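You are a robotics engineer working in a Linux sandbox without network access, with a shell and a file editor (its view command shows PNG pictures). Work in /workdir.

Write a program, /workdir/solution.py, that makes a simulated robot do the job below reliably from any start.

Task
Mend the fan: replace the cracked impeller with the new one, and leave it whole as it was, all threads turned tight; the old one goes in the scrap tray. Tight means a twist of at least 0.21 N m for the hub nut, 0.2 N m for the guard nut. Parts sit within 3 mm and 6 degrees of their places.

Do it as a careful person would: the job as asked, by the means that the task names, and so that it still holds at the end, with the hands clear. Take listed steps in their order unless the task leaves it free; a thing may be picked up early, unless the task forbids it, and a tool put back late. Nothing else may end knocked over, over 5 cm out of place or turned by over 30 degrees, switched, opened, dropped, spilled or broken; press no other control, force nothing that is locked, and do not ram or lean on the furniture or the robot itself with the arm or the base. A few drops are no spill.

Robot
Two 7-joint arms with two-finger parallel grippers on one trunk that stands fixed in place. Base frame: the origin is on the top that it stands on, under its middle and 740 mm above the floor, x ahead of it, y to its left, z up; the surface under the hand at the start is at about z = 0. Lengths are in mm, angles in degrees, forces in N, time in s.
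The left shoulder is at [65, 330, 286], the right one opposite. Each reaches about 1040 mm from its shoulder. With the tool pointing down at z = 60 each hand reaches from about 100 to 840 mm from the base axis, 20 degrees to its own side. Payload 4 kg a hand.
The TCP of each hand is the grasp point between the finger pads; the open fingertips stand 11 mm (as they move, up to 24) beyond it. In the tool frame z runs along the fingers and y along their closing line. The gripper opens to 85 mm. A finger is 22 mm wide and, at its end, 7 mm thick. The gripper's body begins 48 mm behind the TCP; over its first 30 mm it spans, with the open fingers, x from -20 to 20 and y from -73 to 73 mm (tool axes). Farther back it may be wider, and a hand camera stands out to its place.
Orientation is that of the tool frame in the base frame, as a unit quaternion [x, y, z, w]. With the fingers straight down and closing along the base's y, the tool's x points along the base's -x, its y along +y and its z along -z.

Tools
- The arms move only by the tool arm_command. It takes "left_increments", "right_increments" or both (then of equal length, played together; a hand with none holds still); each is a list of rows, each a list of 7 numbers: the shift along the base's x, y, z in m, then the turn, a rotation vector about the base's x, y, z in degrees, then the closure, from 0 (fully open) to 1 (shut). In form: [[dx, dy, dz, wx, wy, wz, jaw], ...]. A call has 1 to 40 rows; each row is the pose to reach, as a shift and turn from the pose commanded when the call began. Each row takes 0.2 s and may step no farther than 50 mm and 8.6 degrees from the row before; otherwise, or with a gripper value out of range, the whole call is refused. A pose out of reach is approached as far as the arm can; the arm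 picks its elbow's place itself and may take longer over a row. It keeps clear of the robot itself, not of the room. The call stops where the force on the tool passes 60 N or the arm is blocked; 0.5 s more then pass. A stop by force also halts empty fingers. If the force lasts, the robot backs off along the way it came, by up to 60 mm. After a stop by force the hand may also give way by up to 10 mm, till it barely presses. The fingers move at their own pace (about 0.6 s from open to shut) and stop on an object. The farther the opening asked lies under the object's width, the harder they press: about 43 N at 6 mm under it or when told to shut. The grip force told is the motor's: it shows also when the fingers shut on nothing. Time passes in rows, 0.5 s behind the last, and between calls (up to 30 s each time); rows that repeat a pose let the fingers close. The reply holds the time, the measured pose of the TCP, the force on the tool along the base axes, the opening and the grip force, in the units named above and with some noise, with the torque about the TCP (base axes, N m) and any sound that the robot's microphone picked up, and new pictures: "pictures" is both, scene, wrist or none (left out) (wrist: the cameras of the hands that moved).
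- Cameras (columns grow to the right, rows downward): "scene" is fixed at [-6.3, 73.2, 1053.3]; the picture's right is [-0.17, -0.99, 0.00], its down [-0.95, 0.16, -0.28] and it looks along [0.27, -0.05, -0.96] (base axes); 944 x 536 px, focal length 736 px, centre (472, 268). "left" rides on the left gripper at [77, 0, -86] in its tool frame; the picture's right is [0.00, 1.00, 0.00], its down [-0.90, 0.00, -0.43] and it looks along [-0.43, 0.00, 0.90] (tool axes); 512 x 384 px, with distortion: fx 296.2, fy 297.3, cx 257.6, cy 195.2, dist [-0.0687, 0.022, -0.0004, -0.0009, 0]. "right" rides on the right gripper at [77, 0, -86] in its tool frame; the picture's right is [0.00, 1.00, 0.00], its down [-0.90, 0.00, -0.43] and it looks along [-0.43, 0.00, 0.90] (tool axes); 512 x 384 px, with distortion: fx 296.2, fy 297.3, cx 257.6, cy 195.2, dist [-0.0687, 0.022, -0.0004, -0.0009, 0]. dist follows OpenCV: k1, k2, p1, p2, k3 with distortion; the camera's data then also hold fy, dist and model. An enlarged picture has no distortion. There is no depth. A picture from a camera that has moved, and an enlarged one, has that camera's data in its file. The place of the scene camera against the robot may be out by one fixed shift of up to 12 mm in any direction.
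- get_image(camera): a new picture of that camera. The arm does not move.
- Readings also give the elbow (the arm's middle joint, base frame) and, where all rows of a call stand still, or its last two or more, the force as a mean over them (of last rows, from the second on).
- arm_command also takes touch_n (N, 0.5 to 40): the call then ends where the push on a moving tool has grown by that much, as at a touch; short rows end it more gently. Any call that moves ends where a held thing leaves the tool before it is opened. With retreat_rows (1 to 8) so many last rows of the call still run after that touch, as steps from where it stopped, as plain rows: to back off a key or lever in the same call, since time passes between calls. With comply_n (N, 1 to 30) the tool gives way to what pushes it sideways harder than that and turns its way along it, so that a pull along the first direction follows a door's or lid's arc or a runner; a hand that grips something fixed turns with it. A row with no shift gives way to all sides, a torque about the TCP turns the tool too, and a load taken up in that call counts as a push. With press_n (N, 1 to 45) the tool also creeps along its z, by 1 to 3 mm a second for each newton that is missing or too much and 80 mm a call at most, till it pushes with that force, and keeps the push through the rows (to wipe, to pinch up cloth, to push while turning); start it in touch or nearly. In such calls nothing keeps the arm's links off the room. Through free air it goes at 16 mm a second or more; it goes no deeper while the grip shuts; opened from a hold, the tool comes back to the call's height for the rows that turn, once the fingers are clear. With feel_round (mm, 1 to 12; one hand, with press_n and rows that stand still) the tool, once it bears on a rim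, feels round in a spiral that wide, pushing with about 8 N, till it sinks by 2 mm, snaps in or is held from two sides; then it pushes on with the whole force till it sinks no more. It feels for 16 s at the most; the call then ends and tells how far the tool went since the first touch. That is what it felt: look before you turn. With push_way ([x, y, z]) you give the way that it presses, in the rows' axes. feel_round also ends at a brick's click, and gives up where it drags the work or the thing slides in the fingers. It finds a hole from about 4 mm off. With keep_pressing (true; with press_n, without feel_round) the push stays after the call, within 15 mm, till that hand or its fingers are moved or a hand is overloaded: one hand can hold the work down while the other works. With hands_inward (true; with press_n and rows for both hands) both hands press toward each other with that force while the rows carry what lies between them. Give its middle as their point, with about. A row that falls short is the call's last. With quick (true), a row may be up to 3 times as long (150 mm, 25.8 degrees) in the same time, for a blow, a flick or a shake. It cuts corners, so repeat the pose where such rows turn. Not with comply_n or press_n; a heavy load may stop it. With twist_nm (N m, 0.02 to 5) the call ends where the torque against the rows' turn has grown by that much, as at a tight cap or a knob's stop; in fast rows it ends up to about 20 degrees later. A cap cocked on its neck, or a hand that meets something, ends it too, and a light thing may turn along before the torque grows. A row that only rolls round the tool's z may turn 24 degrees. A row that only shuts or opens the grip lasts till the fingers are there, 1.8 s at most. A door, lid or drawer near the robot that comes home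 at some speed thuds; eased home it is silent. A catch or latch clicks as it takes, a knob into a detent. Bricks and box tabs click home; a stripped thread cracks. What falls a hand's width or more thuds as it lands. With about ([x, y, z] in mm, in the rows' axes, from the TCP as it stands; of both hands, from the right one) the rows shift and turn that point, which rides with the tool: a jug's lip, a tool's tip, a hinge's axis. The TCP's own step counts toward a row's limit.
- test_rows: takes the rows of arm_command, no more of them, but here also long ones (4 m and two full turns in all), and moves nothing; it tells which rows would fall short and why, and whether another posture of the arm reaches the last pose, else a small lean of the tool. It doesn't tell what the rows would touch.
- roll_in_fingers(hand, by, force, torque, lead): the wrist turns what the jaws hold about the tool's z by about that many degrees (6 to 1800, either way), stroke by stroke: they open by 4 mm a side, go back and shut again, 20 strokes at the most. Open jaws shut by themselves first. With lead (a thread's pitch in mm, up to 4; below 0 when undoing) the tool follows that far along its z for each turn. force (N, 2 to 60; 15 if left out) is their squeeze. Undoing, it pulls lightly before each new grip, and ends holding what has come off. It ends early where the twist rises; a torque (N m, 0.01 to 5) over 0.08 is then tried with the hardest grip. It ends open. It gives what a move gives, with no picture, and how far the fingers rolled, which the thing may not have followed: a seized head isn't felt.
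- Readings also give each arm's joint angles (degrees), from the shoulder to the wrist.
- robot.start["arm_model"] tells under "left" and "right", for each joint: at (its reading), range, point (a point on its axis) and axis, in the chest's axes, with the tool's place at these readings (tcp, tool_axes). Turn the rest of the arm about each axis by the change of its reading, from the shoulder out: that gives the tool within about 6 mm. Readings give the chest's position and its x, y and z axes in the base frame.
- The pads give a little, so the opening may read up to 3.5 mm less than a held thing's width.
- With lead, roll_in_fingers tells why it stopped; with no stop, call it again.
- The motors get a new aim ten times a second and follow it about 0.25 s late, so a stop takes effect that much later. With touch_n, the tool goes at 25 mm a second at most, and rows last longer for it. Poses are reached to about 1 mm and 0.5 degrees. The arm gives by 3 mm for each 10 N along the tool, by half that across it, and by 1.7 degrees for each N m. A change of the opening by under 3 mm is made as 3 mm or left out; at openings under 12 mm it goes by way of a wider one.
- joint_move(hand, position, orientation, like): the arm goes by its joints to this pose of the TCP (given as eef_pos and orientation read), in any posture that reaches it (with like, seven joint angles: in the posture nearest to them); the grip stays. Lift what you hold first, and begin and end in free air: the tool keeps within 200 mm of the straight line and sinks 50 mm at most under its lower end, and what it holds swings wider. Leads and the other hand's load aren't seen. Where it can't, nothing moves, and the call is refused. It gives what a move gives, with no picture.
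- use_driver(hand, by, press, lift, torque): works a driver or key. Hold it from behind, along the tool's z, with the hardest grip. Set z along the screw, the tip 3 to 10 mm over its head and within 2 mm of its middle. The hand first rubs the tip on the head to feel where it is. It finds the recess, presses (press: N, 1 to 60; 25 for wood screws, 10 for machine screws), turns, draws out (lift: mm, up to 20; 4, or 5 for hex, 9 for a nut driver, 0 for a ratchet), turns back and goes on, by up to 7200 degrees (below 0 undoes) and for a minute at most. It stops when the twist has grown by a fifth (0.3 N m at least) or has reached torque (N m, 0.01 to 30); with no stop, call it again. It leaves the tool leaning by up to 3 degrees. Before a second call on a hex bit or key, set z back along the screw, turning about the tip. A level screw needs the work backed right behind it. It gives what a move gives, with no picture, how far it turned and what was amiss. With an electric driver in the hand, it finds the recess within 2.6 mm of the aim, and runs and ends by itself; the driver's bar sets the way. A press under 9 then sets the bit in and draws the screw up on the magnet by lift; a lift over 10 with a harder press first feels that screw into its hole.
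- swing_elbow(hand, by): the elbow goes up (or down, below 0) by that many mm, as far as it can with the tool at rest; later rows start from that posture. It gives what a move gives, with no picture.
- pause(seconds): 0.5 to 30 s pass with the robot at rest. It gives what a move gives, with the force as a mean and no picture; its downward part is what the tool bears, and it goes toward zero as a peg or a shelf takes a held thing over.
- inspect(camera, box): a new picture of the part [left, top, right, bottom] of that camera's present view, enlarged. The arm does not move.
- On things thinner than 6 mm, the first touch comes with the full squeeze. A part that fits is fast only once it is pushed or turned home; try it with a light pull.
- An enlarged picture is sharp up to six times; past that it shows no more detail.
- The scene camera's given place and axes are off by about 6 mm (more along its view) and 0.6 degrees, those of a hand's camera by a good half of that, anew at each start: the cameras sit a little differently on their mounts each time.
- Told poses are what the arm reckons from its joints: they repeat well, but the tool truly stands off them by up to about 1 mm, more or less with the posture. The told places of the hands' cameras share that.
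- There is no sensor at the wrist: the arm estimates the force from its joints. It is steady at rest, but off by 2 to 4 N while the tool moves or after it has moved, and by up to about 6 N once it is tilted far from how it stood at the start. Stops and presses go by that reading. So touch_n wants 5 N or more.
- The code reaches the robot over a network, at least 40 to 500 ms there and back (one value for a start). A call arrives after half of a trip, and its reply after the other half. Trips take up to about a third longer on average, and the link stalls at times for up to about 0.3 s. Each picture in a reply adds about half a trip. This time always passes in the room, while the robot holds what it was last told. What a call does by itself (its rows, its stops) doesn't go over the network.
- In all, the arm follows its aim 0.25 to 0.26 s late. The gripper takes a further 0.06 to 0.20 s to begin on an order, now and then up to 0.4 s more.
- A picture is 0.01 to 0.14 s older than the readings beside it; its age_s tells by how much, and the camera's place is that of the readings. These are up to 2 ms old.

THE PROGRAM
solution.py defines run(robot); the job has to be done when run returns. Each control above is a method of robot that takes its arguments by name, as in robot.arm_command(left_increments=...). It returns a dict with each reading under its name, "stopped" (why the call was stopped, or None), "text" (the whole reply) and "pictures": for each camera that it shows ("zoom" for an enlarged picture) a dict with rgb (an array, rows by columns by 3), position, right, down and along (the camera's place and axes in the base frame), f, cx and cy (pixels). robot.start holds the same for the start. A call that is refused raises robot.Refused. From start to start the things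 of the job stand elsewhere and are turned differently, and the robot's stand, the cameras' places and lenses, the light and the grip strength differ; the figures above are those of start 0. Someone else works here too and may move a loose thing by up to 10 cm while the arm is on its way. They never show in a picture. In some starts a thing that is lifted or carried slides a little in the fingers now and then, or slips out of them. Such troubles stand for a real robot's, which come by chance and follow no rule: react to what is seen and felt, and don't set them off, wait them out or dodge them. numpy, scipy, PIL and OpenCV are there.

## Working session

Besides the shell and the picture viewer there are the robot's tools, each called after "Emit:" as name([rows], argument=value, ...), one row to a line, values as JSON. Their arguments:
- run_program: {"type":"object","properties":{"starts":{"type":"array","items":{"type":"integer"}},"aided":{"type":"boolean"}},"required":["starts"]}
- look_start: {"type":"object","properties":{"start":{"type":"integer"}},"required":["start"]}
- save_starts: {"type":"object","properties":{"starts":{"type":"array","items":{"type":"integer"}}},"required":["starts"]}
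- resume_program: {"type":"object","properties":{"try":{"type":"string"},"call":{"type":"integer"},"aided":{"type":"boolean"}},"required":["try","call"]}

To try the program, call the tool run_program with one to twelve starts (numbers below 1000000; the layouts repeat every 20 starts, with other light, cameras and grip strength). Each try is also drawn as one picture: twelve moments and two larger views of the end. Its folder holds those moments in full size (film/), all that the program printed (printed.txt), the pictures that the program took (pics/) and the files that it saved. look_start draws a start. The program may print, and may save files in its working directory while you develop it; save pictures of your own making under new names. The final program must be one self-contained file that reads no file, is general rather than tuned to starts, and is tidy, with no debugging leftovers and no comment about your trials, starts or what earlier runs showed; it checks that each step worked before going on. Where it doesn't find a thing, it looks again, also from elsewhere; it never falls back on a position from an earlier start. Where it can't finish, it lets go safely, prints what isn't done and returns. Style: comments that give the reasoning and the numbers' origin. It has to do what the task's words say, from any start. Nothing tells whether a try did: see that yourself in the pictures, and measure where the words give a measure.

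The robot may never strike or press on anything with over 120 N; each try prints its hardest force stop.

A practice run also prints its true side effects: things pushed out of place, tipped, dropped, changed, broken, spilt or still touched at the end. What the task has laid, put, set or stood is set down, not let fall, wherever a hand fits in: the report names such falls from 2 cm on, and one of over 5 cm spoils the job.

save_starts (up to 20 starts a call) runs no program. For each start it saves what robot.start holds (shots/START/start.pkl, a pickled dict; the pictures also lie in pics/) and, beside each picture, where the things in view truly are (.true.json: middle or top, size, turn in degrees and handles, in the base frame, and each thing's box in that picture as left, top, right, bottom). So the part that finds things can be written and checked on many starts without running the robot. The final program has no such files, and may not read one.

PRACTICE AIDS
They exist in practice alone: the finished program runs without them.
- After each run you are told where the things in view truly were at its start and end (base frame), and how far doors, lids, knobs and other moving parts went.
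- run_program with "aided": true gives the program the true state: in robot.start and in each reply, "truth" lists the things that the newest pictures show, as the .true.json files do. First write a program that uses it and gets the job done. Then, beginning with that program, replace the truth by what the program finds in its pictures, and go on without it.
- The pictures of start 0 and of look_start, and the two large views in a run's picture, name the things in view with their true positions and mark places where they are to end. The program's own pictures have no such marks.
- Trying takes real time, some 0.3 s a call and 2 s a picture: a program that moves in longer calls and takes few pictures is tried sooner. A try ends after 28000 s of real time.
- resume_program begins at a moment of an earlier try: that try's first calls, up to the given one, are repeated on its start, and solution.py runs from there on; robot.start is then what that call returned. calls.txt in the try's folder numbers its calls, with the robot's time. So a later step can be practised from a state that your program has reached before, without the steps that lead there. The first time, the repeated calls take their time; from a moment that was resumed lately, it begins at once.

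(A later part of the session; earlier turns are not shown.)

```bash
cd /workdir; ls; wc -l src/*.py dev/*.py; cat src/00_head.py src/10_parts.py src/20_camera.py
```

```text
__pycache__
dev
pics
runs
shots
solution.py
src
start0
tmp
    22 src/00_head.py
   149 src/10_parts.py
   243 src/20_camera.py
   104 src/25_fallen.py
   237 src/30_hand.py
   113 src/40_bench.py
   116 src/45_grip.py
   541 src/50_job.py
   106 dev/base.py
    14 dev/drops.py
    14 dev/lib.py
    14 dev/mont.py
    14 dev/mounts.py
    16 dev/p1.py
    26 dev/p2.py
    20 dev/p3.py
    33 dev/p4.py
    19 dev/p5.py
    21 dev/p6.py
    23 dev/p7.py
    22 dev/p8.py
     8 dev/show.py
     3 dev/sub.py
    23 dev/t1.py
    18 dev/t2.py
     9 dev/t3.py
    29 dev/t4.py
    18 dev/t5.py
    14 dev/t6.py
    18 dev/t7.py
    66 dev/tail.py
    50 dev/x1.py
    19 dev/x2.py
  2142 total
"""Swap the fan's cracked impeller for the new one.

The leaflet stacks the fan as: impeller, collar and hub nut on the shaft, then the guard and its two
nuts on the studs. One arm takes that stack down, lays the parts on bare bench, scraps the old
impeller and builds the stack up again; the other arm stands aside. Every loose thing is looked for
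anew just before it is gripped, since it may have been moved or have slipped.

Lengths are in mm and angles in degrees, in the base frame. Heights count from the bench top, on
which both the robot and the fan stand.
"""
from collections import namedtuple
from contextlib import suppress
from dataclasses import dataclass, replace
from enum import Enum
from itertools import product

import cv2
import numpy as np
from scipy import ndimage
from scipy.optimize import least_squares
from scipy.spatial.transform import Rotation as Rot

# ---------------------------------------------------------------- the fan's parts

def circle(radius, middle=0j, hole=False, count=72):
    """An outline: its points, and the normals that point out of the material, as complex numbers."""
    rays = np.exp(2j * np.pi * (np.arange(count) + 0.5) / count)
    return middle + radius * rays, -rays if hole else rays


def line(start, end, count=12):
    """A straight outline with the material on its left."""
    return np.linspace(start, end, count), np.full(count, -1j * (end - start) / abs(end - start))


def joined(*outlines):
    return tuple(np.concatenate(half) for half in zip(*outlines))


def turned(outline, *turns):
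    return joined(*[[half * np.exp(1j * np.radians(turn)) for half in outline] for turn in turns])


def washer(radius, bore):
    return joined(circle(radius), circle(bore, hole=True))


# All sizes below are measured on the parts, in close views of the hand camera or by touch.
# The guard: wire rings and six spokes, and two lugs with the holes for the studs.
STUD_RADIUS = 100.0
GUARD_RADII = ((36.8, 32.5), (53, 48.8), (69.3, 65), (86.9, 79.8))
GUARD_RINGS = joined(*[washer(*radii) for radii in GUARD_RADII])
GUARD_SPOKES = turned(joined(line(38 - 2j, 77 - 2j), line(77 + 2j, 38 + 2j)), *range(0, 360, 60))
GUARD_LUGS = turned(joined(line(88 - 14.5j, 109 - 14.5j, 30), line(114.5 - 9j, 114.5 + 9j, 20),
                           line(109 + 14.5j, 88 + 14.5j, 30)), 0, 180)
# An impeller: five blades, each between two radial edges 48 degrees apart.
BLADE_PITCH = 72
BLADE_EDGES = turned(joined(turned(line(30, 64), -24), turned(line(64, 30), 24)), *range(0, 360, BLADE_PITCH))


@dataclass(frozen=True, eq=False)
class Kind:
    radius: float       # of the round face that is looked for
    face: float         # that face's height over the part's foot
    height: float
    width: float        # across the grip
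    tips: float         # the fingertips' height over the foot in a grip, just clear of what is under them
    span: float         # greatest radius
    tint: tuple         # ranges of log(red / green) and log(green / blue)
    tight: float = 0.0  # N m, from the task; 0 for a part with no thread

    @property
    def small(self):
        """A plain cylinder, which may come to rest on its side or upside down."""
        return self.span < 20


GUARD_NUT = Kind(12.23, 16, 16, 26, 3.5, 13, ((-0.25, 0.25), (-0.35, 0.35)), tight=0.2)
HUB_NUT = Kind(13.47, 15, 15, 27.5, 3, 14, ((0.35, 9), (-0.5, 0.5)), tight=0.21)
COLLAR = Kind(13.47, 10, 10, 27.5, 2, 14, ((-0.1, 0.5), (0.3, 9)))
OLD_IMPELLER = Kind(18.4, 28, 28, 37.5, 18.5, 76, ((-0.15, 0.35), (-0.1, 0.8)))
NEW_IMPELLER = replace(OLD_IMPELLER, tint=((-9, 0.05), (-9, -0.15)))
GUARD = Kind(86.9, 5, 22, 40, 8.5, 115, ((-9, 9), (-9, 9)))
BORE, COUNTERSINK = 4.25, 5.1               # radii of a bore at a part's top and at its underside

# Heights of the parts' feet in the whole fan, and of the tips of the pins that they slide over.
IMPELLER_Z, COLLAR_Z, HUB_NUT_Z, SHAFT_TIP = 34.0, 62.0, 72.0, 86.0
GUARD_Z, GUARD_NUT_Z, STUD_TIP = 100.0, 105.0, 119.0
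PLATE_Z, PLATE_HALF = 20.0, (115, 100)      # the base plate, along and across the line of the studs
SHROUD_RADII = (80, 83)                     # the shroud is open down to the bench
MOTOR_RADIUS, MOTOR_TOP = 37, 30
PLUG = (83, 116)                            # the cable's plug behind the plate, in the same axes
PITCH = 1.25                                # all three threads are right-handed M8
TRAY_HALF, TRAY_RIM, TRAY_FLOOR = 95, 28.0, 4.0
UP = np.array([0.0, 0.0, 1.0])


class State(Enum):
    FITTED = "in its place in the fan"
    LAID = "off the fan"                        # upright on open bench
    FOUND = "lying where it fell"               # in a pose that is roughly known
    ASTRAY = "not where it was"
    BURIED = "not to be reached under the impeller"
    SCRAPPED = "in the scrap tray"


class Part:
    """A part as last known: `foot` is the middle of its underside, `axis` points from there to its
    top, and `turn` is its heading. In the whole fan its foot is at `seat`, on a pin that ends at `tip`."""

    def __init__(self, name, kind, seat, tip=0.0, turn=0.0):
        self.name, self.kind, self.seat, self.tip = name, kind, seat, tip
        self.foot, self.axis, self.turn = seat.copy(), UP, turn
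        self.state = State.FITTED
        self.missed = []        # the hand's yaws in the grips that failed since the last good one

    @property
    def face(self):
        return self.foot + self.kind.face * self.axis

    @property
    def middle(self):
        return self.foot + self.kind.height / 2 * self.axis

    @property
    def upright(self):
        return self.axis[2] > np.cos(np.radians(5))

    @property
    def on_pin(self):
        return apart(self.foot, self.seat) < 5 and self.foot[2] < self.tip


class Mishap(Exception):
    """A step has to be broken off: the part has left the fingers, or the arm doesn't get there."""


class Stuck(Exception):
    """The job can't go on."""


def wrap(angle, period=360):
    return (angle + period / 2) % period - period / 2


def heading(vector):
    return float(np.degrees(np.arctan2(vector[1], vector[0])))


def direction(angle):
    return np.array([np.cos(np.radians(angle)), np.sin(np.radians(angle)), 0.0])


def unit(vectors):
    return vectors / np.linalg.norm(vectors, axis=-1, keepdims=True)


def at(xy, z):
    return np.array([xy[0], xy[1], z], float)


def apart(a, b):
    """Level distance."""
    return np.linalg.norm(np.asarray(a)[..., :2] - np.asarray(b)[..., :2], axis=-1)


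def outside_box(points, middle, turn, half_along, half_across):
    """How far points lie outside a turned rectangle, seen from above; below 0 inside it."""
    offsets = points - at(middle, 0)
    return np.maximum(np.abs(offsets @ direction(turn)) - half_along, np.abs(offsets @ direction(turn + 90)) - half_across)

# ---------------------------------------------------------------- cameras

class View:
    """A picture with its camera's place. `mount` corrects the told place: a shift (mm) and a
    turn (degrees), both in the camera's own axes."""

    def __init__(self, picture, mount=np.zeros(6)):
        self.picture = picture
        self.rgb = np.ascontiguousarray(picture["rgb"], dtype=np.uint8)
        told = Rot.from_matrix(np.column_stack([picture[k] for k in ("right", "down", "along")]))
        self.origin = np.asarray(picture["position"], float) + told.apply(mount[:3])
        self.axes = (told * Rot.from_rotvec(mount[3:], degrees=True)).as_matrix()
        self.focal = np.array([picture["f"], picture.get("fy", picture["f"])], float)
        self.centre = np.array([picture["cx"], picture["cy"]], float)
        self.dist = np.asarray(picture.get("dist", np.zeros(5)), float)
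        self.size = np.array(self.rgb.shape[1::-1])

    def project(self, points):
        """Pixels of points; those behind or far beside the camera land outside the picture."""
        q = (np.asarray(points, float) - self.origin) @ self.axes
        depth = np.maximum(q[..., 2], 1e-3)
        x, y = q[..., 0] / depth, q[..., 1] / depth
        r2 = x * x + y * y
        k1, k2, p1, p2, k3 = self.dist
        s2 = np.minimum(r2, 2.0)
        gain = 1 + s2 * (k1 + s2 * (k2 + s2 * k3))
        bent = np.stack([x * gain + 2 * p1 * x * y + p2 * (r2 + 2 * x * x),
                         y * gain + p1 * (r2 + 2 * y * y) + 2 * p2 * x * y], -1)
        return np.where((r2 < 2.0)[..., None], bent * self.focal + self.centre, -1e4)

    def sees(self, points, border=0):
        px = self.project(points)
        return ((px >= border) & (px <= self.size - 1 - border)).all(-1)

    def sample(self, points, image=None):
        """The picture's values at a 2-D array of points."""
        px = self.project(points).astype(np.float32)
        return cv2.remap(self.rgb if image is None else image, px[..., 0], px[..., 1],
                         cv2.INTER_LINEAR, borderMode=cv2.BORDER_REPLICATE)

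    def pixel_size(self, point):
        """How many mm a pixel covers at that point."""
        return max(float((np.asarray(point) - self.origin) @ self.axes[:, 2]), 1.0) / self.focal[0]

    def tones(self, point, blur):
        """The picture blurred by `blur` mm at that point, on a log scale, so that an edge counts
        the same in shadow as in light."""
        sigma = max(blur / self.pixel_size(point), 0.6)
        return np.log(cv2.GaussianBlur(self.rgb.astype(np.float32), (0, 0), sigma) + 25)

    def at_height(self, points, z):
        """The points at height z on the same lines of sight."""
        rays = np.asarray(points, float) - self.origin
        return self.origin + rays * (z - self.origin[2]) / rays[..., 2:]


class Patch:
    """A level square of points, `step` mm apart: columns run along x, rows along y."""

    def __init__(self, middle, half, step):
        n = int(round(half / step))
        offsets = np.arange(-n, n + 1) * step
        x, y = np.meshgrid(middle[0] + offsets, middle[1] + offsets)
        self.middle, self.step = np.array(middle, float), step
        self.points = np.stack([x, y, np.full_like(x, middle[2], dtype=float)], -1)

    def distance(self, xy):
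        return apart(self.points, xy)

    def peak(self, score):
        cell = np.unravel_index(np.argmax(score), score.shape)
        return self.points[cell].copy(), float(score[cell])

    def read(self, values, xy, outside):
        """Values of the cells under the given places."""
        cell = np.rint((np.asarray(xy)[..., :2] - self.points[0, 0, :2]) / self.step).astype(int)
        inside = ((cell >= 0) & (cell < len(values))).all(-1)
        cell = np.clip(cell, 0, len(values) - 1)
        return np.where(inside, values[cell[..., 1], cell[..., 0]], outside)


# ---------------------------------------------------------------- finding outlines

def edge_field(view, patch, floor=0.012):
    """Edge directions on a patch as complex numbers of twice the angle: near 1 in size at any clear
    edge, whatever its colours, and near 0 where the change per cell is under `floor`."""
    image = view.sample(patch.points, view.tones(patch.middle, 0.8 * patch.step))
    slope = (cv2.Sobel(image, cv2.CV_32F, 1, 0) + 1j * cv2.Sobel(image, cv2.CV_32F, 0, 1)) / 8
    field = (slope ** 2).sum(-1) / ((np.abs(slope) ** 2).sum(-1) + floor ** 2)
    return field * view.sees(patch.points, 2)


def outline_score(field, step, outline):
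    """How well the edges follow the outline if its middle is at each cell: 1 at best, 0 by chance."""
    points, normals = outline
    n = int(np.abs(points).max() / step) + 2
    kernel = np.zeros((2 * n + 1, 2 * n + 1), np.complex64)
    cells = (np.rint(points.imag / step).astype(int) + n, np.rint(points.real / step).astype(int) + n)
    np.add.at(kernel, cells, normals ** 2 / len(points))
    return sum(cv2.filter2D(np.ascontiguousarray(f, np.float32), -1, np.ascontiguousarray(k),
                            borderType=cv2.BORDER_CONSTANT)
               for f, k in ((field.real, kernel.real), (field.imag, kernel.imag)))


Fit = namedtuple("Fit", "middle turn scale share")


def fit_outline(view, outline, middle, turn=0.0, reach=1.0):
    """Slide, turn and scale a level outline onto the sharpest edges within `reach` mm of it.
    `share` is the part of the outline that ends up on an edge."""
    fine = max(0.12, 0.5 * view.pixel_size(middle))
    tones = view.tones(middle, fine)
    place, scale = complex(middle[0], middle[1]), 1.0
    for span in (max(reach, 4 * fine), max(0.6 * reach, 4 * fine), 4 * fine):
        arms, normals = turned(outline, turn)
        across = np.linspace(-span, span, 41)
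        probe = (place + scale * arms)[:, None] + normals[:, None] * across
        probe = np.stack([probe.real, probe.imag, np.full(probe.shape, middle[2], float)], -1)
        slope = ndimage.gaussian_filter1d(view.sample(probe, tones), 0.7 * fine / (across[1] - across[0]),
                                          axis=1, order=1, mode="nearest")
        slope = np.linalg.norm(slope, axis=-1) * fine / (across[1] - across[0])
        best = slope.argmax(1)
        offset = across[best]
        trust = np.minimum(slope.max(1) / 0.012, 1) * view.sees(probe[:, 20], 2)
        effect = np.column_stack([normals.real, normals.imag, (arms / normals).real, (1j * arms / normals).real])
        change = np.zeros(4)
        for spread in np.geomspace(span, fine, 6):
            weight = trust / (1 + ((offset - effect @ change) / spread) ** 2) ** 2
            change = np.linalg.solve(effect.T * weight @ effect + 1e-3 * np.eye(4), effect.T * weight @ offset)
        place += complex(change[0], change[1])
        scale += change[2]
        turn += np.degrees(change[3])
    share = float(np.mean(trust * (np.abs(offset - effect @ change) < 1.5 * fine)))
    return Fit(np.array([place.real, place.imag, middle[2]]), turn, scale, share)


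def best_turn(view, outline, middle, period, blur):
    """The heading at which an outline with a known middle fits best."""
    patch = Patch(middle, np.abs(outline[0]).max() + 3, 1.0)
    field = edge_field(view, patch, floor=0.05)
    scores = []
    for turn in range(period):
        points, normals = turned(outline, turn)
        under = patch.read(field, middle[:2] + np.column_stack([points.real, points.imag]), 0)
        scores.append((under / normals ** 2).real.mean())
    return float(np.argmax(ndimage.gaussian_filter1d(scores, blur, mode="wrap")))


def tints(view, patch):
    """log(red / green) and log(green / blue) on a patch: colour apart from brightness."""
    tones = view.sample(patch.points, view.tones(patch.middle, 0.4 * patch.step))
    return tones[..., 0] - tones[..., 1], tones[..., 1] - tones[..., 2]


def local_mean(values, mask):
    kernel = mask.astype(np.float32)
    return cv2.filter2D(values.astype(np.float32), -1, kernel / kernel.sum(), borderType=cv2.BORDER_CONSTANT)


def has_tint(view, patch, kind):
    """The cells round which a face of this kind would have its colour."""
    reach = Patch(np.zeros(3), kind.radius, patch.step).distance((0, 0))
    means = [local_mean(tint, (reach > BORE + 1) & (reach < 0.75 * kind.radius)) for tint in tints(view, patch)]
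    return np.all([(mean > low) & (mean < high) for mean, (low, high) in zip(means, kind.tint)], 0)


# ---------------------------------------------------------------- finding things

def find_round(view, kind, near, within):
    """Fits of a round part's top face within that distance of `near` and at its height, best first."""
    outline = washer(kind.radius, BORE)
    step = float(np.clip(0.8 * view.pixel_size(near), 0.3, 1.0))
    patch = Patch(near, within + kind.radius + 3, step)
    score = outline_score(edge_field(view, patch), step, outline) * (patch.distance(near) < within)
    score *= has_tint(view, patch, kind)
    fits = []
    for _ in range(4):
        middle, best = patch.peak(score)
        if best < 0.45:
            break
        score *= patch.distance(middle) > kind.radius
        fit = fit_outline(view, outline, middle)
        if fit.share > 0.5 and abs(fit.scale - 1) < 0.11:
            fits.append(fit)
    return fits


def find_guard(view, near, within):
    """Fits of the guard's top face: its rings give the middle, its lugs the heading."""
    step = float(np.clip(view.pixel_size(near), 1.0, 1.5))
    patch = Patch(near, within + GUARD.radius + 2, step)
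    score = outline_score(edge_field(view, patch, floor=0.03), step, GUARD_RINGS)
    middle, best = patch.peak(score * (patch.distance(near) < within))
    if best < 0.3:
        return []
    fit = Fit(middle, best_turn(view, joined(GUARD_SPOKES, GUARD_LUGS), middle, 180, 1), 1, 0)
    for reach in (2.5, 1.0):
        # The guard is black all over, so where a side faces the camera, the edge that shows is the
        # lower one, and it appears nearer to the camera than the upper one.
        points, normals = joined(GUARD_RINGS, GUARD_SPOKES, GUARD_LUGS)
        eye = complex(*(view.origin - fit.middle)[:2]) * np.exp(-1j * np.radians(fit.turn))
        shift = (eye - points) * GUARD.face / (view.origin[2] - near[2] + GUARD.face)
        shown = points + shift * ((shift / normals).real > 0)
        fit = fit_outline(view, (shown, normals), fit.middle, fit.turn, reach)
    return [fit] if fit.share > 0.3 and abs(fit.scale - 1) < 0.06 else []


def find(view, kind, near, within):
    return find_guard(view, near, within) if kind is GUARD else find_round(view, kind, near, within)


def blade_turn(view, foot):
    """The heading of an impeller's blades, whose mean height over its foot is 9 mm."""
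    return best_turn(view, BLADE_EDGES, foot + 9 * UP, BLADE_PITCH, 3)


def spot_new_impeller(view, near, within):
    """The new impeller from afar, as a blue disc with no blue round it: (score, foot)."""
    patch = Patch(at(near, 9), within + 110, 3.0)
    red, yellow = tints(view, patch)
    blue = (red < -0.12) & (red + yellow < -0.5) & view.sees(patch.points)
    reach = Patch(np.zeros(3), 110, patch.step).distance((0, 0))
    score = local_mean(blue, reach < NEW_IMPELLER.span) - 3 * local_mean(blue, (reach > 82) & (reach < 110))
    middle, best = patch.peak(score * (patch.distance(near) < within))
    return best, at(middle, 0)


def spot_tray(view, near, within):
    """The tray, as a red square with no red round it: (score, middle, heading). The score is the share
    of the square that shows red, so a part of it may be hidden."""
    patch = Patch(at(near, TRAY_RIM), within + 170, 3.0)
    red, yellow = tints(view, patch)
    red = (red > 0.45) & (yellow < 0.45 * red) & view.sees(patch.points)
    stencil = Patch(np.zeros(3), 170, patch.step)
    found = []
    for turn in range(0, 90, 3):
        outside = outside_box(stencil.points, (0, 0), turn, TRAY_HALF, TRAY_HALF)
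        score = local_mean(red, outside <= 2) - local_mean(red, (outside > 2) & (outside <= 25))
        middle, best = patch.peak(cv2.GaussianBlur(score, (0, 0), 1) * (patch.distance(near) < within))
        found.append((best, at(middle, TRAY_FLOOR), turn))
    return max(found, key=lambda item: item[0])
```

```bash
cd /workdir; cat src/25_fallen.py src/30_hand.py
```

```text
# ---------------------------------------------------------------- finding a part in any pose

def axis_grid(kind, step=15):
    """Evenly spread ways that a part's axis may point; the flat parts can only lean."""
    return np.array([np.cos(np.radians(lean)) * UP + np.sin(np.radians(lean)) * direction(turn)
                     for lean in np.arange(0, 91 if kind.small else 61, step)
                     for turn in np.linspace(0, 360, int(360 / step * np.sin(np.radians(lean))) + 1, endpoint=False)])


def silhouettes(view, kind, anchors, axes, z):
    """What shows of a part in each of these poses, cast along the lines of sight onto the level z.
    A small part's anchor is its middle, a flat part's the middle of its face. The squares of the
    normals are as long as the bits of edge that they stand for."""
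    sight = unit(view.origin - anchors + 1e-3)
    facing = (sight * axes).sum(-1, keepdims=True)
    toward = unit(sight - facing * axes)
    anchors, axes, toward, side, top = (v[:, None] for v in (anchors, axes, toward, np.cross(axes, toward), facing > 0))

    def arc(radius, height, count, extent=360):
        angles = np.radians(extent * ((np.arange(count)[:, None] + 0.5) / count - 0.5))
        return (anchors + height * axes + radius * (np.cos(angles) * toward + np.sin(angles) * side),
                radius * np.radians(extent / count) * (np.cos(angles) * side - np.sin(angles) * toward))

    if kind.small:
        near, radius = np.where(top, 0.5, -0.5) * kind.height, kind.radius + 0.3
        flank = np.linspace(-0.4, 0.4, 5)[:, None] * kind.height * axes
        pieces = [arc(radius, near, 32), arc((BORE + COUNTERSINK) / 2, near, 14), arc(radius, -near, 14, 160)]
        pieces += [(anchors + sign * radius * side + flank, np.repeat(0.2 * kind.height * axes, 5, 1)) for sign in (-1, 1)]
    else:
        pieces = [arc(radius, 0, 30) for radius in (np.ravel(GUARD_RADII) if kind is GUARD else (kind.radius, BORE))]
    points, steps = (np.concatenate(half, 1) for half in zip(*pieces))
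    points, ends = (view.at_height(p, z) @ [1, 1j, 0] for p in (points, points + steps))
    lengths = np.abs(ends - points) + 1e-6
    return points, 1j * (ends - points) / np.sqrt(lengths * lengths.mean(1, keepdims=True))


def soft_edges(view, patch, blur):
    """The edge field, spread by `blur` mm so that a rough pose scores too."""
    field = edge_field(view, patch, floor=0.025)
    sigma = blur / patch.step
    spread = ndimage.gaussian_filter(field.real, sigma) + 1j * ndimage.gaussian_filter(field.imag, sigma)
    return spread * np.hypot(1, 0.5 * sigma)


def guess_places(view, kind, z):
    """Where one picture may show the part, in any pose, with its anchor near height z: (score, place)s."""
    middle = view.at_height(view.origin + view.axes @ [*(view.size / 2 - view.centre) / view.focal, 1], z)
    step = 2.0 if kind is GUARD else 1.2
    patch = Patch(middle, 0.55 * view.size[0] * view.pixel_size(middle), step)
    field = soft_edges(view, patch, 3.0 if kind is GUARD else 0.1)
    axes = axis_grid(kind)
    score = np.zeros(field.shape)
    for points, normals in zip(*silhouettes(view, kind, middle + 0 * axes, axes, z)):
        score = np.maximum(score, outline_score(field, step, (points - complex(*middle[:2]), normals)))
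    score *= has_tint(view, patch, kind)
    guesses = []
    for _ in range(4):
        place, best = patch.peak(score)
        score *= patch.distance(place) > 1.5 * kind.radius
        guesses.append((best, place))
    return guesses


def fit_pose(top, views, kind, guess):
    """The pose, near the line of sight from `top` through `guess`, that fits the best three views
    (the part may be hidden in the others): (score, foot, axis)."""
    rng = np.random.default_rng(0)
    step = 1.0 if kind is GUARD else 0.5
    patch = Patch(guess, kind.radius + 50, step)
    poses = np.array([[*top.at_height(guess, z), *axis] for z in np.arange(5, 135, 4) for axis in axis_grid(kind)
                      if abs(z - guess[2]) < 60])
    for blur in np.array([4, 2, 1, 0.5]) * step:
        fields = [soft_edges(view, patch, blur) for view in views]
        for _ in range(5):
            scores = []
            for view, field in zip(views, fields):
                points, normals = silhouettes(view, kind, poses[:, :3], poses[:, 3:], guess[2])
                under = patch.read(field, np.stack([points.real, points.imag], -1), 0)
                scores.append((under * normals.conj() ** 2).real.mean(1))
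            over_bench = poses[:, 2] > kind.radius * np.hypot(poses[:, 3], poses[:, 4]) - 3
            scores = np.sort(scores, 0)[-3:].mean(0) * over_bench
            # Keep the best poses, and try others close to them.
            best = poses[np.argsort(-scores)[:20]]
            spread = blur * np.array([0.4, 0.4, 1, *[0.7 / kind.radius] * 3])
            poses = np.vstack([best, np.repeat(best, 20, 0) + spread * rng.normal(size=(400, 6))])
            poses[:, 3:] = unit(poses[:, 3:])
    anchor, axis = best[0, :3], best[0, 3:]
    return float(scores.max()), anchor - (kind.height / 2 if kind.small else kind.face) * axis, axis


def shows_underside(view, part):
    """Whether what is taken for a small part's top shows the ring of a countersink, in a close view."""
    if unit(view.origin - part.face) @ part.axis < 0.5:
        return False
    rays, _ = circle(1)
    across = unit(np.cross(part.axis, view.origin - part.face))
    u, v = (view.at_height(part.face + [across, np.cross(part.axis, across)], part.face[2]) - part.face) @ [1, 1j, 0]
    normals = 1j * (v * rays.real - u * rays.imag)
    ring = COUNTERSINK * (u * rays.real + v * rays.imag), normals / abs(normals)
    patch = Patch(part.face, 14, 0.15)
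    # A plain bore's edge runs along 60 % of that ring at the most.
    return outline_score(edge_field(view, patch, floor=0.02), patch.step, ring).max() > 0.76

# ---------------------------------------------------------------- the arm

# From the arm's model: shoulder to elbow, elbow to wrist, wrist to TCP.
UPPER_ARM, FOREARM, HAND_LENGTH = 420.8, 314.4, 309.5
# The wrist can be 243 to 735 mm from the shoulder; these limits keep the elbow off its ends.
WRIST_RANGE = (268, 715)
WRIST_BEND = 110        # the joint ends at 117 degrees
TILT_RANGE = (-30, 60)  # beyond these the camera or the gripper's body would touch the bench
CAMERA_TILT = 25.5      # the tool's tilt at which its camera looks straight down
HAND_RADIUS = 110       # the camera's corner is the hand's farthest point from the tool's axis
FULL_OPENING = 85.0


def attitude(yaw, tilt):
    """Fingers down, turned by `yaw`; with a tilt above 0 they lean toward the camera's side."""
    return Rot.from_euler("ZY", [yaw, tilt + 180], degrees=True)


def tip_reach(opening):
    """How far the fingertips stand beyond the TCP. They swing on 57 mm links: 10 mm open, 23.7 shut."""
    return float(np.sqrt(57.15 ** 2 - (opening / 2 - 4.9) ** 2) - 33.2)


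def hand_shell(opening):
    """Points all over the hand, in tool axes."""
    tip, gap = tip_reach(opening), opening / 2
    # From the palm's middle along a finger's inner link and pad and back down its outer links.
    profile = np.array([(20, 0, -63), (20, 24, -63), (20, gap + 2, tip - 42), (11, gap, tip - 37), (11, gap, tip),
                        (11, gap + 7, tip), (13, gap + 15, tip - 38), (13, gap + 31, tip - 52), (13, 67, -73), (20, 40, -90)])
    profile = np.linspace(profile[:-1], profile[1:], 5, endpoint=False).reshape(-1, 3)
    fingers = [profile * [x, y, 1] for x, y in product(np.linspace(-1, 1, 5), (-1, 1))]
    body = [radius * direction(angle) + z * UP for angle in range(0, 360, 15)
            for radius, z in [(30, -82), (36, -92), (38, -105), (40, -125)] + [(50, z) for z in range(-150, -360, -25)]]
    camera = list(product((60, 85, 108), (-24, 0, 24), (-72, -105)))
    return np.vstack([*fingers, body, camera])


class Hand:
    """One arm. Its heading is often given as `twist`, the yaw against the arm's own plane: at 0 the
    camera is on the side away from the arm's base and the last joint in the middle of its range."""

    def __init__(self, robot, side):
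        self.robot, self.side, self.reply = robot, side, robot.start
        model = robot.start["arm_model"][side]
        self.shoulder = np.array(robot.start["chest position"]) + at(model["point"][0], model["point"][1][2])
        self.mirror = float(np.sign(model["axis"][0][2]))       # the left arm's joints count the other way
        self.opening = FULL_OPENING
        self.held_width = 0.0
        self.mount = np.zeros(6)
        self.take_readings_as_aim()
        view = View(robot.start["pictures"][side])
        self.camera_place = self.rotation.inv().apply(view.origin - self.position)
        self.camera_axes = self.rotation.inv().as_matrix() @ view.axes
        self.lens = view

    def read(self, name):
        return self.reply[f"{self.side}_{name}"]

    @property
    def position(self):
        return np.array(self.read("eef_pos"), float)

    @property
    def rotation(self):
        return Rot.from_quat(self.read("orientation"))

    def take_readings_as_aim(self):
        self.aim, self.aim_rotation = self.position, self.rotation
        self.yaw = heading(self.rotation.apply([0, 1, 0])) - 90
        self.tilt = float(np.degrees(np.arcsin(self.rotation.apply([1, 0, 0])[2])))

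    # ---- reach

    def yaw_for(self, place, twist):
        return heading(place - self.shoulder) - 180 + twist

    def twist_for(self, place, yaw):
        return wrap(yaw - self.yaw_for(place, 0))

    @property
    def twist(self):
        return self.twist_for(self.aim, self.yaw)

    def posture(self, place, twist, tilt):
        """For a pose with the elbow straight up: the wrist's distance from the shoulder, and the angles
        of the arm's plane, of the upper arm and the forearm from the upright, and of the wrist's bend."""
        tool = -np.sin(np.radians(tilt)) * direction(self.yaw_for(place, twist)) - np.cos(np.radians(tilt)) * UP
        wrist = place - HAND_LENGTH * tool - self.shoulder
        length = np.linalg.norm(wrist)
        elbow = np.arccos(np.clip((length ** 2 - UPPER_ARM ** 2 - FOREARM ** 2) / (2 * UPPER_ARM * FOREARM), -1, 1))
        upper = np.arccos(wrist[2] / length) - np.arctan2(FOREARM * np.sin(elbow), UPPER_ARM + FOREARM * np.cos(elbow))
        forearm = np.sin(upper + elbow) * direction(heading(wrist)) + np.cos(upper + elbow) * UP
        return length, heading(wrist), *np.degrees([upper, upper + elbow, np.arccos(np.clip(forearm @ tool, -1, 1))])

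    def reaches(self, place, twist=0.0, tilt=0.0):
        """Whether the arm gets to a pose, and from there straight up to over the fan's height."""
        postures = [self.posture(at(place, z), twist, tilt) for z in (place[2], 170)]
        return all(WRIST_RANGE[0] <= length <= WRIST_RANGE[1] and bend < WRIST_BEND for length, *_, bend in postures)

    def is_at(self, place, twist, tilt):
        turn = attitude(self.yaw_for(place, twist), tilt) * self.rotation.inv()
        return np.linalg.norm(self.position - place) < 5 and np.degrees(turn.magnitude()) < 3

    # ---- moving

    def play(self, shifts, turns, **options):
        """Send rows. Returns whether they ran to their end."""
        jaw = 1 - self.opening / FULL_OPENING
        rows = [[float(value) for value in (*(shift / 1000), *turn, jaw)] for shift, turn in zip(shifts, turns)]
        self.reply = self.robot.arm_command(**{f"{self.side}_increments": rows}, **options)
        if self.reply["stopped"]:
            yaw, tilt = self.yaw, self.tilt
            self.take_readings_as_aim()
            if np.linalg.norm(turns[-1]) < 1:
                self.yaw, self.tilt = yaw, tilt
        else:
            self.aim = self.aim + shifts[-1]
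            self.aim_rotation = Rot.from_rotvec(turns[-1], degrees=True) * self.aim_rotation
        return self.went_through()

    def went_through(self):
        if self.read("width") < self.held_width - 3:
            self.held_width = 0.0
            raise Mishap
        return not self.reply["stopped"]

    def follow(self, poses, **options):
        """Go through (place, yaw, tilt) poses, a row each. 20 rows a call keep its turn under 180 degrees."""
        for first in range(0, len(poses), 20):
            batch = poses[first:first + 20]
            turns = [(attitude(*pose[1:]) * self.aim_rotation.inv()).as_rotvec(degrees=True) for pose in batch]
            if not self.play([pose[0] - self.aim for pose in batch], turns, **options):
                return False
            self.yaw, self.tilt = batch[-1][1:]
        return True

    def move(self, place, step=25, **options):
        """Straight to a place, keeping the attitude."""
        count = int(np.linalg.norm(place - self.aim) / step) + 1
        return self.follow([(p, self.yaw, self.tilt) for p in np.linspace(self.aim, place, count + 1)[1:]], **options)

    def glide(self, corners, twist, tilt):
        """Along straight stretches through `corners`, with twist and tilt changing evenly on the way."""
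        corners = np.array([self.aim, *corners])
        way = np.cumsum([0, *np.linalg.norm(np.diff(corners, axis=0), axis=1) + 1e-3])
        count = int(way[-1] / 35) + 1
        while True:
            shares = np.linspace(0, 1, count + 1)
            places = np.column_stack([np.interp(shares * way[-1], way, axis) for axis in corners.T])
            yaws = [self.yaw_for(p, t) for p, t in zip(places, self.twist + shares * (twist - self.twist))]
            tilts = self.tilt + shares * (tilt - self.tilt)
            if np.hypot(wrap(np.diff(yaws)), np.diff(tilts)).max() < 7.5:       # a row may turn 8.6 degrees
                return self.follow(list(zip(places, yaws, tilts))[1:])
            count += 1

    def swing(self, place, twist, tilt):
        """To a pose by the joints, ending with the elbow straight up. That keeps the elbow away from
        the walls, and the same posture gives the same error of the told pose at each visit."""
        yaw = self.yaw_for(place, twist)
        _, plane, upper, forearm, _ = self.posture(place, twist, tilt)
        posture = [self.mirror * plane, upper, 0, forearm - upper, 0, 180 - forearm, self.mirror * twist]
        try:
            self.reply = self.robot.joint_move(hand=self.side, position=place.tolist(), like=[float(q) for q in posture],
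                                               orientation=attitude(yaw, tilt).as_quat().tolist())
        except self.robot.Refused:
            return False
        self.take_readings_as_aim()
        if not self.reply["stopped"]:
            self.aim, self.aim_rotation, self.yaw, self.tilt = place, attitude(yaw, tilt), yaw, tilt
        return self.went_through()

    def settle(self, place):
        """Go to a place close by and work off what is left, as poses are reached only to about 1 mm."""
        for _ in range(3):
            self.aim, self.aim_rotation = self.position, self.rotation
            self.move(place)
            if np.linalg.norm(self.position - place) < 0.5:
                break

    def lower(self, z, force=6):
        """Straight down to z or until something bears the tool. Returns the height reached."""
        goal = at(self.aim, z)
        for _ in range(6):
            if self.move(goal, step=4, touch_n=force):
                break
            # The force is only an estimate, so a touch counts when 2 mm more of aim (7 N) move nothing.
            touched = self.position[2]
            self.move(at(goal, touched - 2))
            if touched - self.position[2] < 0.8:
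                touched = self.position[2]
                self.move(at(goal, touched - 0.5))
                return touched
        return self.position[2]

    def roll(self, angle, rise=0.0, about=(0, 0, 0)):
        """Turn about the upright through a point in tool axes. The last joint makes 14 degrees a row;
        more would swing the elbow."""
        shares = np.linspace(0, 1, int(abs(angle) / 14) + 2)[1:, None]
        tilt, turns, arm = self.tilt, shares * angle * UP, self.aim_rotation.apply(about)
        if self.play(shares * rise * UP + arm - Rot.from_rotvec(turns, degrees=True).apply(arm), turns):
            self.yaw += angle
        self.tilt = tilt

    def set_opening(self, opening):
        self.opening, self.held_width = float(opening), 0.0
        self.play([np.zeros(3)], [np.zeros(3)])

    def shut_on(self, width):
        """Returns whether the fingers hold something that wide. Knurls and the pads' give take off 3 mm at most."""
        self.set_opening(0)
        if -3 < self.read("width") - width < 2:
            self.held_width = self.read("width")
        return bool(self.held_width)

    # ---- looking

    def look(self):
        return View(self.robot.get_image(camera=self.side)["pictures"][self.side], self.mount)

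    def enlarge(self, *box):
        return View(self.robot.inspect(camera=self.side, box=[int(edge) for edge in box])["pictures"]["zoom"], self.mount)

    def look_closely(self, point, half):
        """An enlarged picture of what lies within `half` mm of a point."""
        q = (self.rotation.inv().apply(point - self.position) - self.camera_place) @ self.camera_axes
        middle = q[:2] / q[2] * self.lens.focal + self.lens.centre
        size = np.minimum(half / q[2] * self.lens.focal * [4 / 3, 1], self.lens.size / 2 - 1)
        middle = np.clip(middle, size, self.lens.size - 1 - size)
        return self.enlarge(*(middle - size), *(middle + size))

    def look_in_tiles(self):
        """The whole view as nine enlarged pictures that overlap by more than a small part's size."""
        size = 0.39 * self.lens.size
        corners = product(*np.linspace(0, self.lens.size - 1 - size, 3).T)
        return [self.enlarge(*corner, *(corner + size)) for corner in corners]
```

```bash
cd /workdir; cat src/40_bench.py src/45_grip.py
```

```text
# ---------------------------------------------------------------- the bench

TALL = 280      # whatever is neither bare bench nor a known thing counts as tall as the standing leaflet


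class Bench:
    """What stands round the fan: where parts can be laid down, and where the hand can pass."""

    def __init__(self, studs, hand):
        self.studs, self.hand = studs, hand
        self.fan, self.fan_turn = at(np.mean(studs, 0), 0), heading(studs[1] - studs[0])
        plug = PLUG[0] * direction(self.fan_turn) + PLUG[1] * direction(self.fan_turn + 90)
        self.plug = self.fan + np.sign(plug[0]) * plug
        self.patch = Patch(self.fan, 700, 5.0)
        self.bare = np.zeros(self.patch.points.shape[:2], bool)
        self.tray, self.tray_turn = None, 0.0
        self.parts = []
        self.taken = []         # (spot, radius) where a part came down on something unseen
        self.room = None

    def note_bare(self, view):
        """Mark what has the bench's colour, which is the commonest one round the fan."""
        patch = self.patch
        px = view.project(patch.points)
        # The open fingers fill the picture's lower corners.
        seen = view.sees(patch.points, 3) & ((px[..., 1] < 235) | (np.abs(px[..., 0] - view.centre[0]) < 90))
        red, yellow = tints(view, patch)
        sample = seen & (patch.distance(self.fan) < 500) & (yellow > 0.1)
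        if sample.any():
            usual = np.median(yellow[sample])
            self.bare |= (seen & (np.abs(red - np.median(red[sample])) < 0.2)
                          & (yellow > 0.4 * usual) & (yellow < usual + 0.35))

    def close_survey(self):
        """`room` is each cell's distance from the nearest unknown thing. Fringes of known things, the
        fan's cable and specks under 20 mm (grain, stains) don't count."""
        points = self.patch.points
        unknown = (~self.bare & (self.gap(points) > 15)
                   & (outside_box(points, self.fan, self.fan_turn, *PLATE_HALF) > 40))
        unknown = ndimage.binary_opening(unknown | ndimage.binary_closing(unknown, iterations=2), np.ones((4, 4)))
        self.room = ndimage.distance_transform_edt(~unknown) * self.patch.step

    def solids(self, points, without=None, from_inside=False):
        """Each known thing as upright blocks on the bench: the points' level distance from it, and its
        top. The shroud's thin wall counts as solid on its far side, so that no point gets through it."""
        radius = apart(points, self.fan)
        if from_inside:
            yield SHROUD_RADII[0] - radius, GUARD_Z
            yield radius - MOTOR_RADIUS, MOTOR_TOP
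            yield radius - 5, SHAFT_TIP
            yield outside_box(points, self.fan, self.fan_turn, PLATE_HALF[0], 12), PLATE_Z      # the motor's strut
        else:
            yield radius - SHROUD_RADII[1], GUARD_Z
            yield outside_box(points, self.fan, self.fan_turn, *PLATE_HALF), PLATE_Z
            yield outside_box(points, self.fan, self.fan_turn, 137, 13), 5                      # the screw tabs
            yield apart(points, self.plug) - 14, 12
        for stud in self.studs:
            yield apart(points, stud) - 10, STUD_TIP
        tray = outside_box(points, self.tray, self.tray_turn, TRAY_HALF, TRAY_HALF)
        yield tray, TRAY_FLOOR
        yield np.abs(tray + 2) - 3, TRAY_RIM
        for spot, span in self.taken:
            yield apart(points, spot) - span, 0
        for part in self.parts:
            if part is not without and part.state not in (State.ASTRAY, State.BURIED):
                kind, distance = part.kind, apart(points, part.middle)
                base = part.middle[2] - kind.height / 2 + kind.span * np.hypot(*part.axis[:2])
                yield distance - kind.width / 2, base + kind.height
                yield distance - min(kind.span, GUARD.radius), base + kind.tips - 2
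                yield outside_box(points, part.middle, part.turn, kind.span, 14), base + kind.tips - 2

    def gap(self, points, without=None):
        """The level distance from the nearest known thing."""
        return np.min([distance for distance, _ in self.solids(points, without)], 0)

    def highest_along(self, way, radius, without):
        points = np.column_stack([way, np.zeros(len(way))])
        return max([top for distance, top in self.solids(points, without) if distance.min() < radius], default=0)

    def crowding(self, part, shell, place, rotation):
        """A cost of the hand's pose at a part: small where it lacks a margin, which grows from 1 mm at
        the fingertips to 12 mm at the body, and large where it would touch something."""
        points = place + rotation.apply(shell)
        blocks = [*self.solids(points, part, apart(place, self.fan) < SHROUD_RADII[0]),
                  # The map overstates unknown things by the bench that they hide, so it only warns.
                  (0.3 * self.patch.read(self.room, points, 0), TALL)]
        clear = np.min([np.maximum(distance, points[:, 2] - top) for distance, top in blocks], 0)
        lack = np.maximum(np.clip((shell[:, 2].max() - shell[:, 2]) / 8, 1, 12) - clear, 0)
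        return 3 * lack.max() + 100 * lack.mean() + 100 * max(-clear.min(), 0)

    def free_spots(self, part, near):
        """Places where the part can be laid down, the roomy and close ones first."""
        points = self.patch.points[::4, ::4].reshape(-1, 3)
        reach, span = apart(points, self.hand.shoulder), part.kind.span
        # The open fingers need 45 mm beside low things, the gripper's body 80 mm beside tall ones.
        spare = np.min([self.patch.read(self.room, points, 0) - max(span + 15, HAND_RADIUS),
                        *[distance - max(span + 10, 45 if top < 50 else 80) for distance, top in self.solids(points, part)]], 0)
        spare = np.minimum(spare, np.minimum(reach - WRIST_RANGE[0] - 10, WRIST_RANGE[1] - 50 - reach))
        cost = apart(points, near) + 6 * np.maximum(25 - spare, 0)
        return [points[index] for index in np.argsort(cost) if spare[index] > 0]

    def route(self, start, end, radius):
        """The shortest way with one corner that keeps `radius` from unknown things and stays out of
        the ring round the arm's base, or as much of both as its two ends allow."""
        corners = np.vstack([[(start + end) / 2], self.patch.points[::4, ::4].reshape(-1, 3)])[:, None, :2]
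        shares = np.linspace(0, 1, 20)[:, None]
        ways = np.concatenate([start[:2] + shares * (corners - start[:2]), corners + shares * (end[:2] - corners)], 1)
        cost = np.linalg.norm(np.diff(ways, axis=1), axis=-1).sum(1)
        for lack in (radius - self.patch.read(self.room, ways, 0),
                     WRIST_RANGE[0] - np.linalg.norm(ways - self.hand.shoulder[:2], axis=-1)):
            cost += 30 * np.maximum(lack.max(1) - max(0, lack[0, 0], lack[0, -1]), 0)
        return ways[np.argmin(np.round(cost))]


# ---------------------------------------------------------------- choosing a grip

PLAY = 14       # the fingers go round a part this much wider than it

# place, yaw, tilt: the hand's pose; width: what it will hold; end_tilt: its tilt to set the part down.
Grip = namedtuple("Grip", "place yaw tilt width end_tilt")


def grip_place(part, rotation, shift=0.0):
    """The TCP's place with the part `shift` mm off the pads' middle, and how far the fingertips then
    pass the middle of what they hold. That is as far as the lower corner of the 22 mm wide tips allows."""
    kind = part.kind
    across, _, along = rotation.as_matrix().T
    if kind.small:
        middle, normal = part.middle, UP
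        room = kind.height / 2 * abs(part.axis[2]) + kind.radius * np.hypot(*part.axis[:2]) - kind.tips
    else:
        room, normal = (kind.height - kind.tips) / 2, part.axis
        middle = part.foot + (kind.height - room) * normal
    depth = min((room - 11 * abs(across @ normal) - shift * across @ normal) / max(-along @ normal, 0.3), 6)
    return middle - shift * across + (depth - tip_reach(kind.width)) * along, depth


def grips_for(part, hand):
    """All ways to take a part, each with a cost. The closing line is always level. Tilting the hand
    about it stands up a part that leans or lies on its side, or lays one that is upside down on its
    side, so the largest cost is for the quarter turns that are still to be made afterwards."""
    kind = part.kind
    tilts = [0.0] if kind.tight and part.on_pin else np.arange(TILT_RANGE[0], TILT_RANGE[1] + 1, 2.5)
    for twist, tilt in product(range(-170, 171, 10), tilts):
        yaw = hand.yaw_for(part.foot, twist)
        lean = np.degrees(np.arctan2(part.axis @ direction(yaw), part.axis[2]))
        skew = np.degrees(np.arcsin(min(abs(part.axis @ direction(yaw + 90)), 1)))      # the jaws pull this straight
        if kind.small and skew > 60:
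            width, skew, ends = kind.height, 90 - skew, [(90, 0.0)]
        else:
            width, ends = kind.width, [(rest, tilt + wrap(rest - lean)) for rest in ((0, -90, 90, 180) if kind.small else (0,))]
        ends = [(abs(rest), end) for rest, end in ends if TILT_RANGE[0] - 2 < end < TILT_RANGE[1] + 5]
        if skew > 30 or not ends:
            continue
        rest, end_tilt = ends[0]
        cost = (300 * rest / 90 + 3 * skew + 40 * (tilt != 0) + 0.02 * (tilt ** 2 + end_tilt ** 2)
                + 0.05 * abs(twist) + max(abs(twist) - 120, 0)
                + 80 * sum(abs(wrap(yaw - missed)) < 15 for missed in part.missed))
        if kind is GUARD:       # with the closing line along the lugs, the camera sees them both
            cost += 0.3 * abs(wrap(yaw + 90 - part.turn, 180))
        rotation = attitude(yaw, tilt)
        for shift in (0,) if len(tilts) == 1 else (0, -6, 6):
            place, depth = grip_place(part, rotation, shift)
            yield cost + abs(shift) - 4 * depth - 20 * min(depth, 0), Grip(place, yaw, tilt, width, end_tilt)


def choose_grip(part, hand, bench, goal=None):
    """The grip of least cost that is in reach, clear of other things and, if possible, reaches the goal."""
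    best, least = None, np.inf
    shells = {width: hand_shell(width + PLAY) for width in (part.kind.width, part.kind.height)}
    for cost, grip in sorted(grips_for(part, hand), key=lambda option: option[0]):
        if cost >= least:
            break
        if hand.reaches(grip.place, hand.twist_for(grip.place, grip.yaw), grip.tilt):
            cost += bench.crowding(part, shells[grip.width], grip.place, attitude(grip.yaw, grip.tilt))
            cost += 0 if goal is None or hand.reaches(goal, 0, grip.end_tilt) else 150
            if cost < least:
                best, least = grip, cost
    if best is None:
        raise Stuck(f"the {part.name} is out of reach")
    return best


class Hold:
    """How a part sits in the fingers."""

    def __init__(self, part, hand, grip):
        self.part, self.hand, self.grip = part, hand, grip
        # The jaws have pulled the part into their middle and square to the pads.
        to_tool = attitude(hand.yaw, hand.tilt).inv()
        self.axis = unit(to_tool.apply(part.axis) * ([1, 0, 1] if grip.width == part.kind.width else [0, 1, 0]))
        self.foot = to_tool.apply(part.middle - hand.position) * [1, 0, 1] - part.kind.height / 2 * self.axis
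        self.turn = part.turn - hand.yaw

    def carry(self):
        """Bring the part's pose up to date with the hand's, and return its foot."""
        part, hand = self.part, self.hand
        part.foot = hand.position + hand.rotation.apply(self.foot)
        part.axis, part.turn = attitude(hand.yaw, hand.tilt).apply(self.axis), hand.yaw + self.turn
        return part.foot

    def note(self):
        """The part's place is known better than the hold: take it over."""
        part, hand = self.part, self.hand
        self.foot, self.turn = hand.rotation.inv().apply(part.foot - hand.position), part.turn - hand.yaw

    def hand_pose(self, spot, yaw):
        """The TCP's place at which the part rests on a spot, and the part's axis there."""
        kind, rotation = self.part.kind, attitude(yaw, self.grip.end_tilt)
        axis = rotation.apply(self.axis)
        middle = spot + (kind.height if abs(axis[2]) > 0.5 else kind.width) / 2 * UP
        return middle - rotation.apply(self.foot) - kind.height / 2 * axis, axis

    def best_yaw(self, bench, spot, yaws=None):
        """The hand's yaw for bringing the part down on a spot, or None if none has room and reach.
        For a part that comes to lie on its side, the next quarter turn has to be possible too."""
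        hand, shell = self.hand, hand_shell(self.grip.width + PLAY)
        best, least = None, 45
        for yaw in hand.yaw_for(spot, np.arange(-120, 121, 20)) if yaws is None else yaws:
            place, axis = self.hand_pose(spot, yaw)
            cost = 0
            for turn, tilt in [(yaw, self.grip.end_tilt)] + [(heading(-axis), TILT_RANGE[0])] * int(abs(axis[2]) < 0.5):
                twist = hand.twist_for(place, turn)
                able = abs(twist) < 130 and hand.reaches(place, twist, tilt)
                cost += 0.05 * abs(twist) + bench.crowding(self.part, shell, place, attitude(turn, tilt)) if able else np.inf
            if cost < least:
                best, least = yaw, cost
        return best
```

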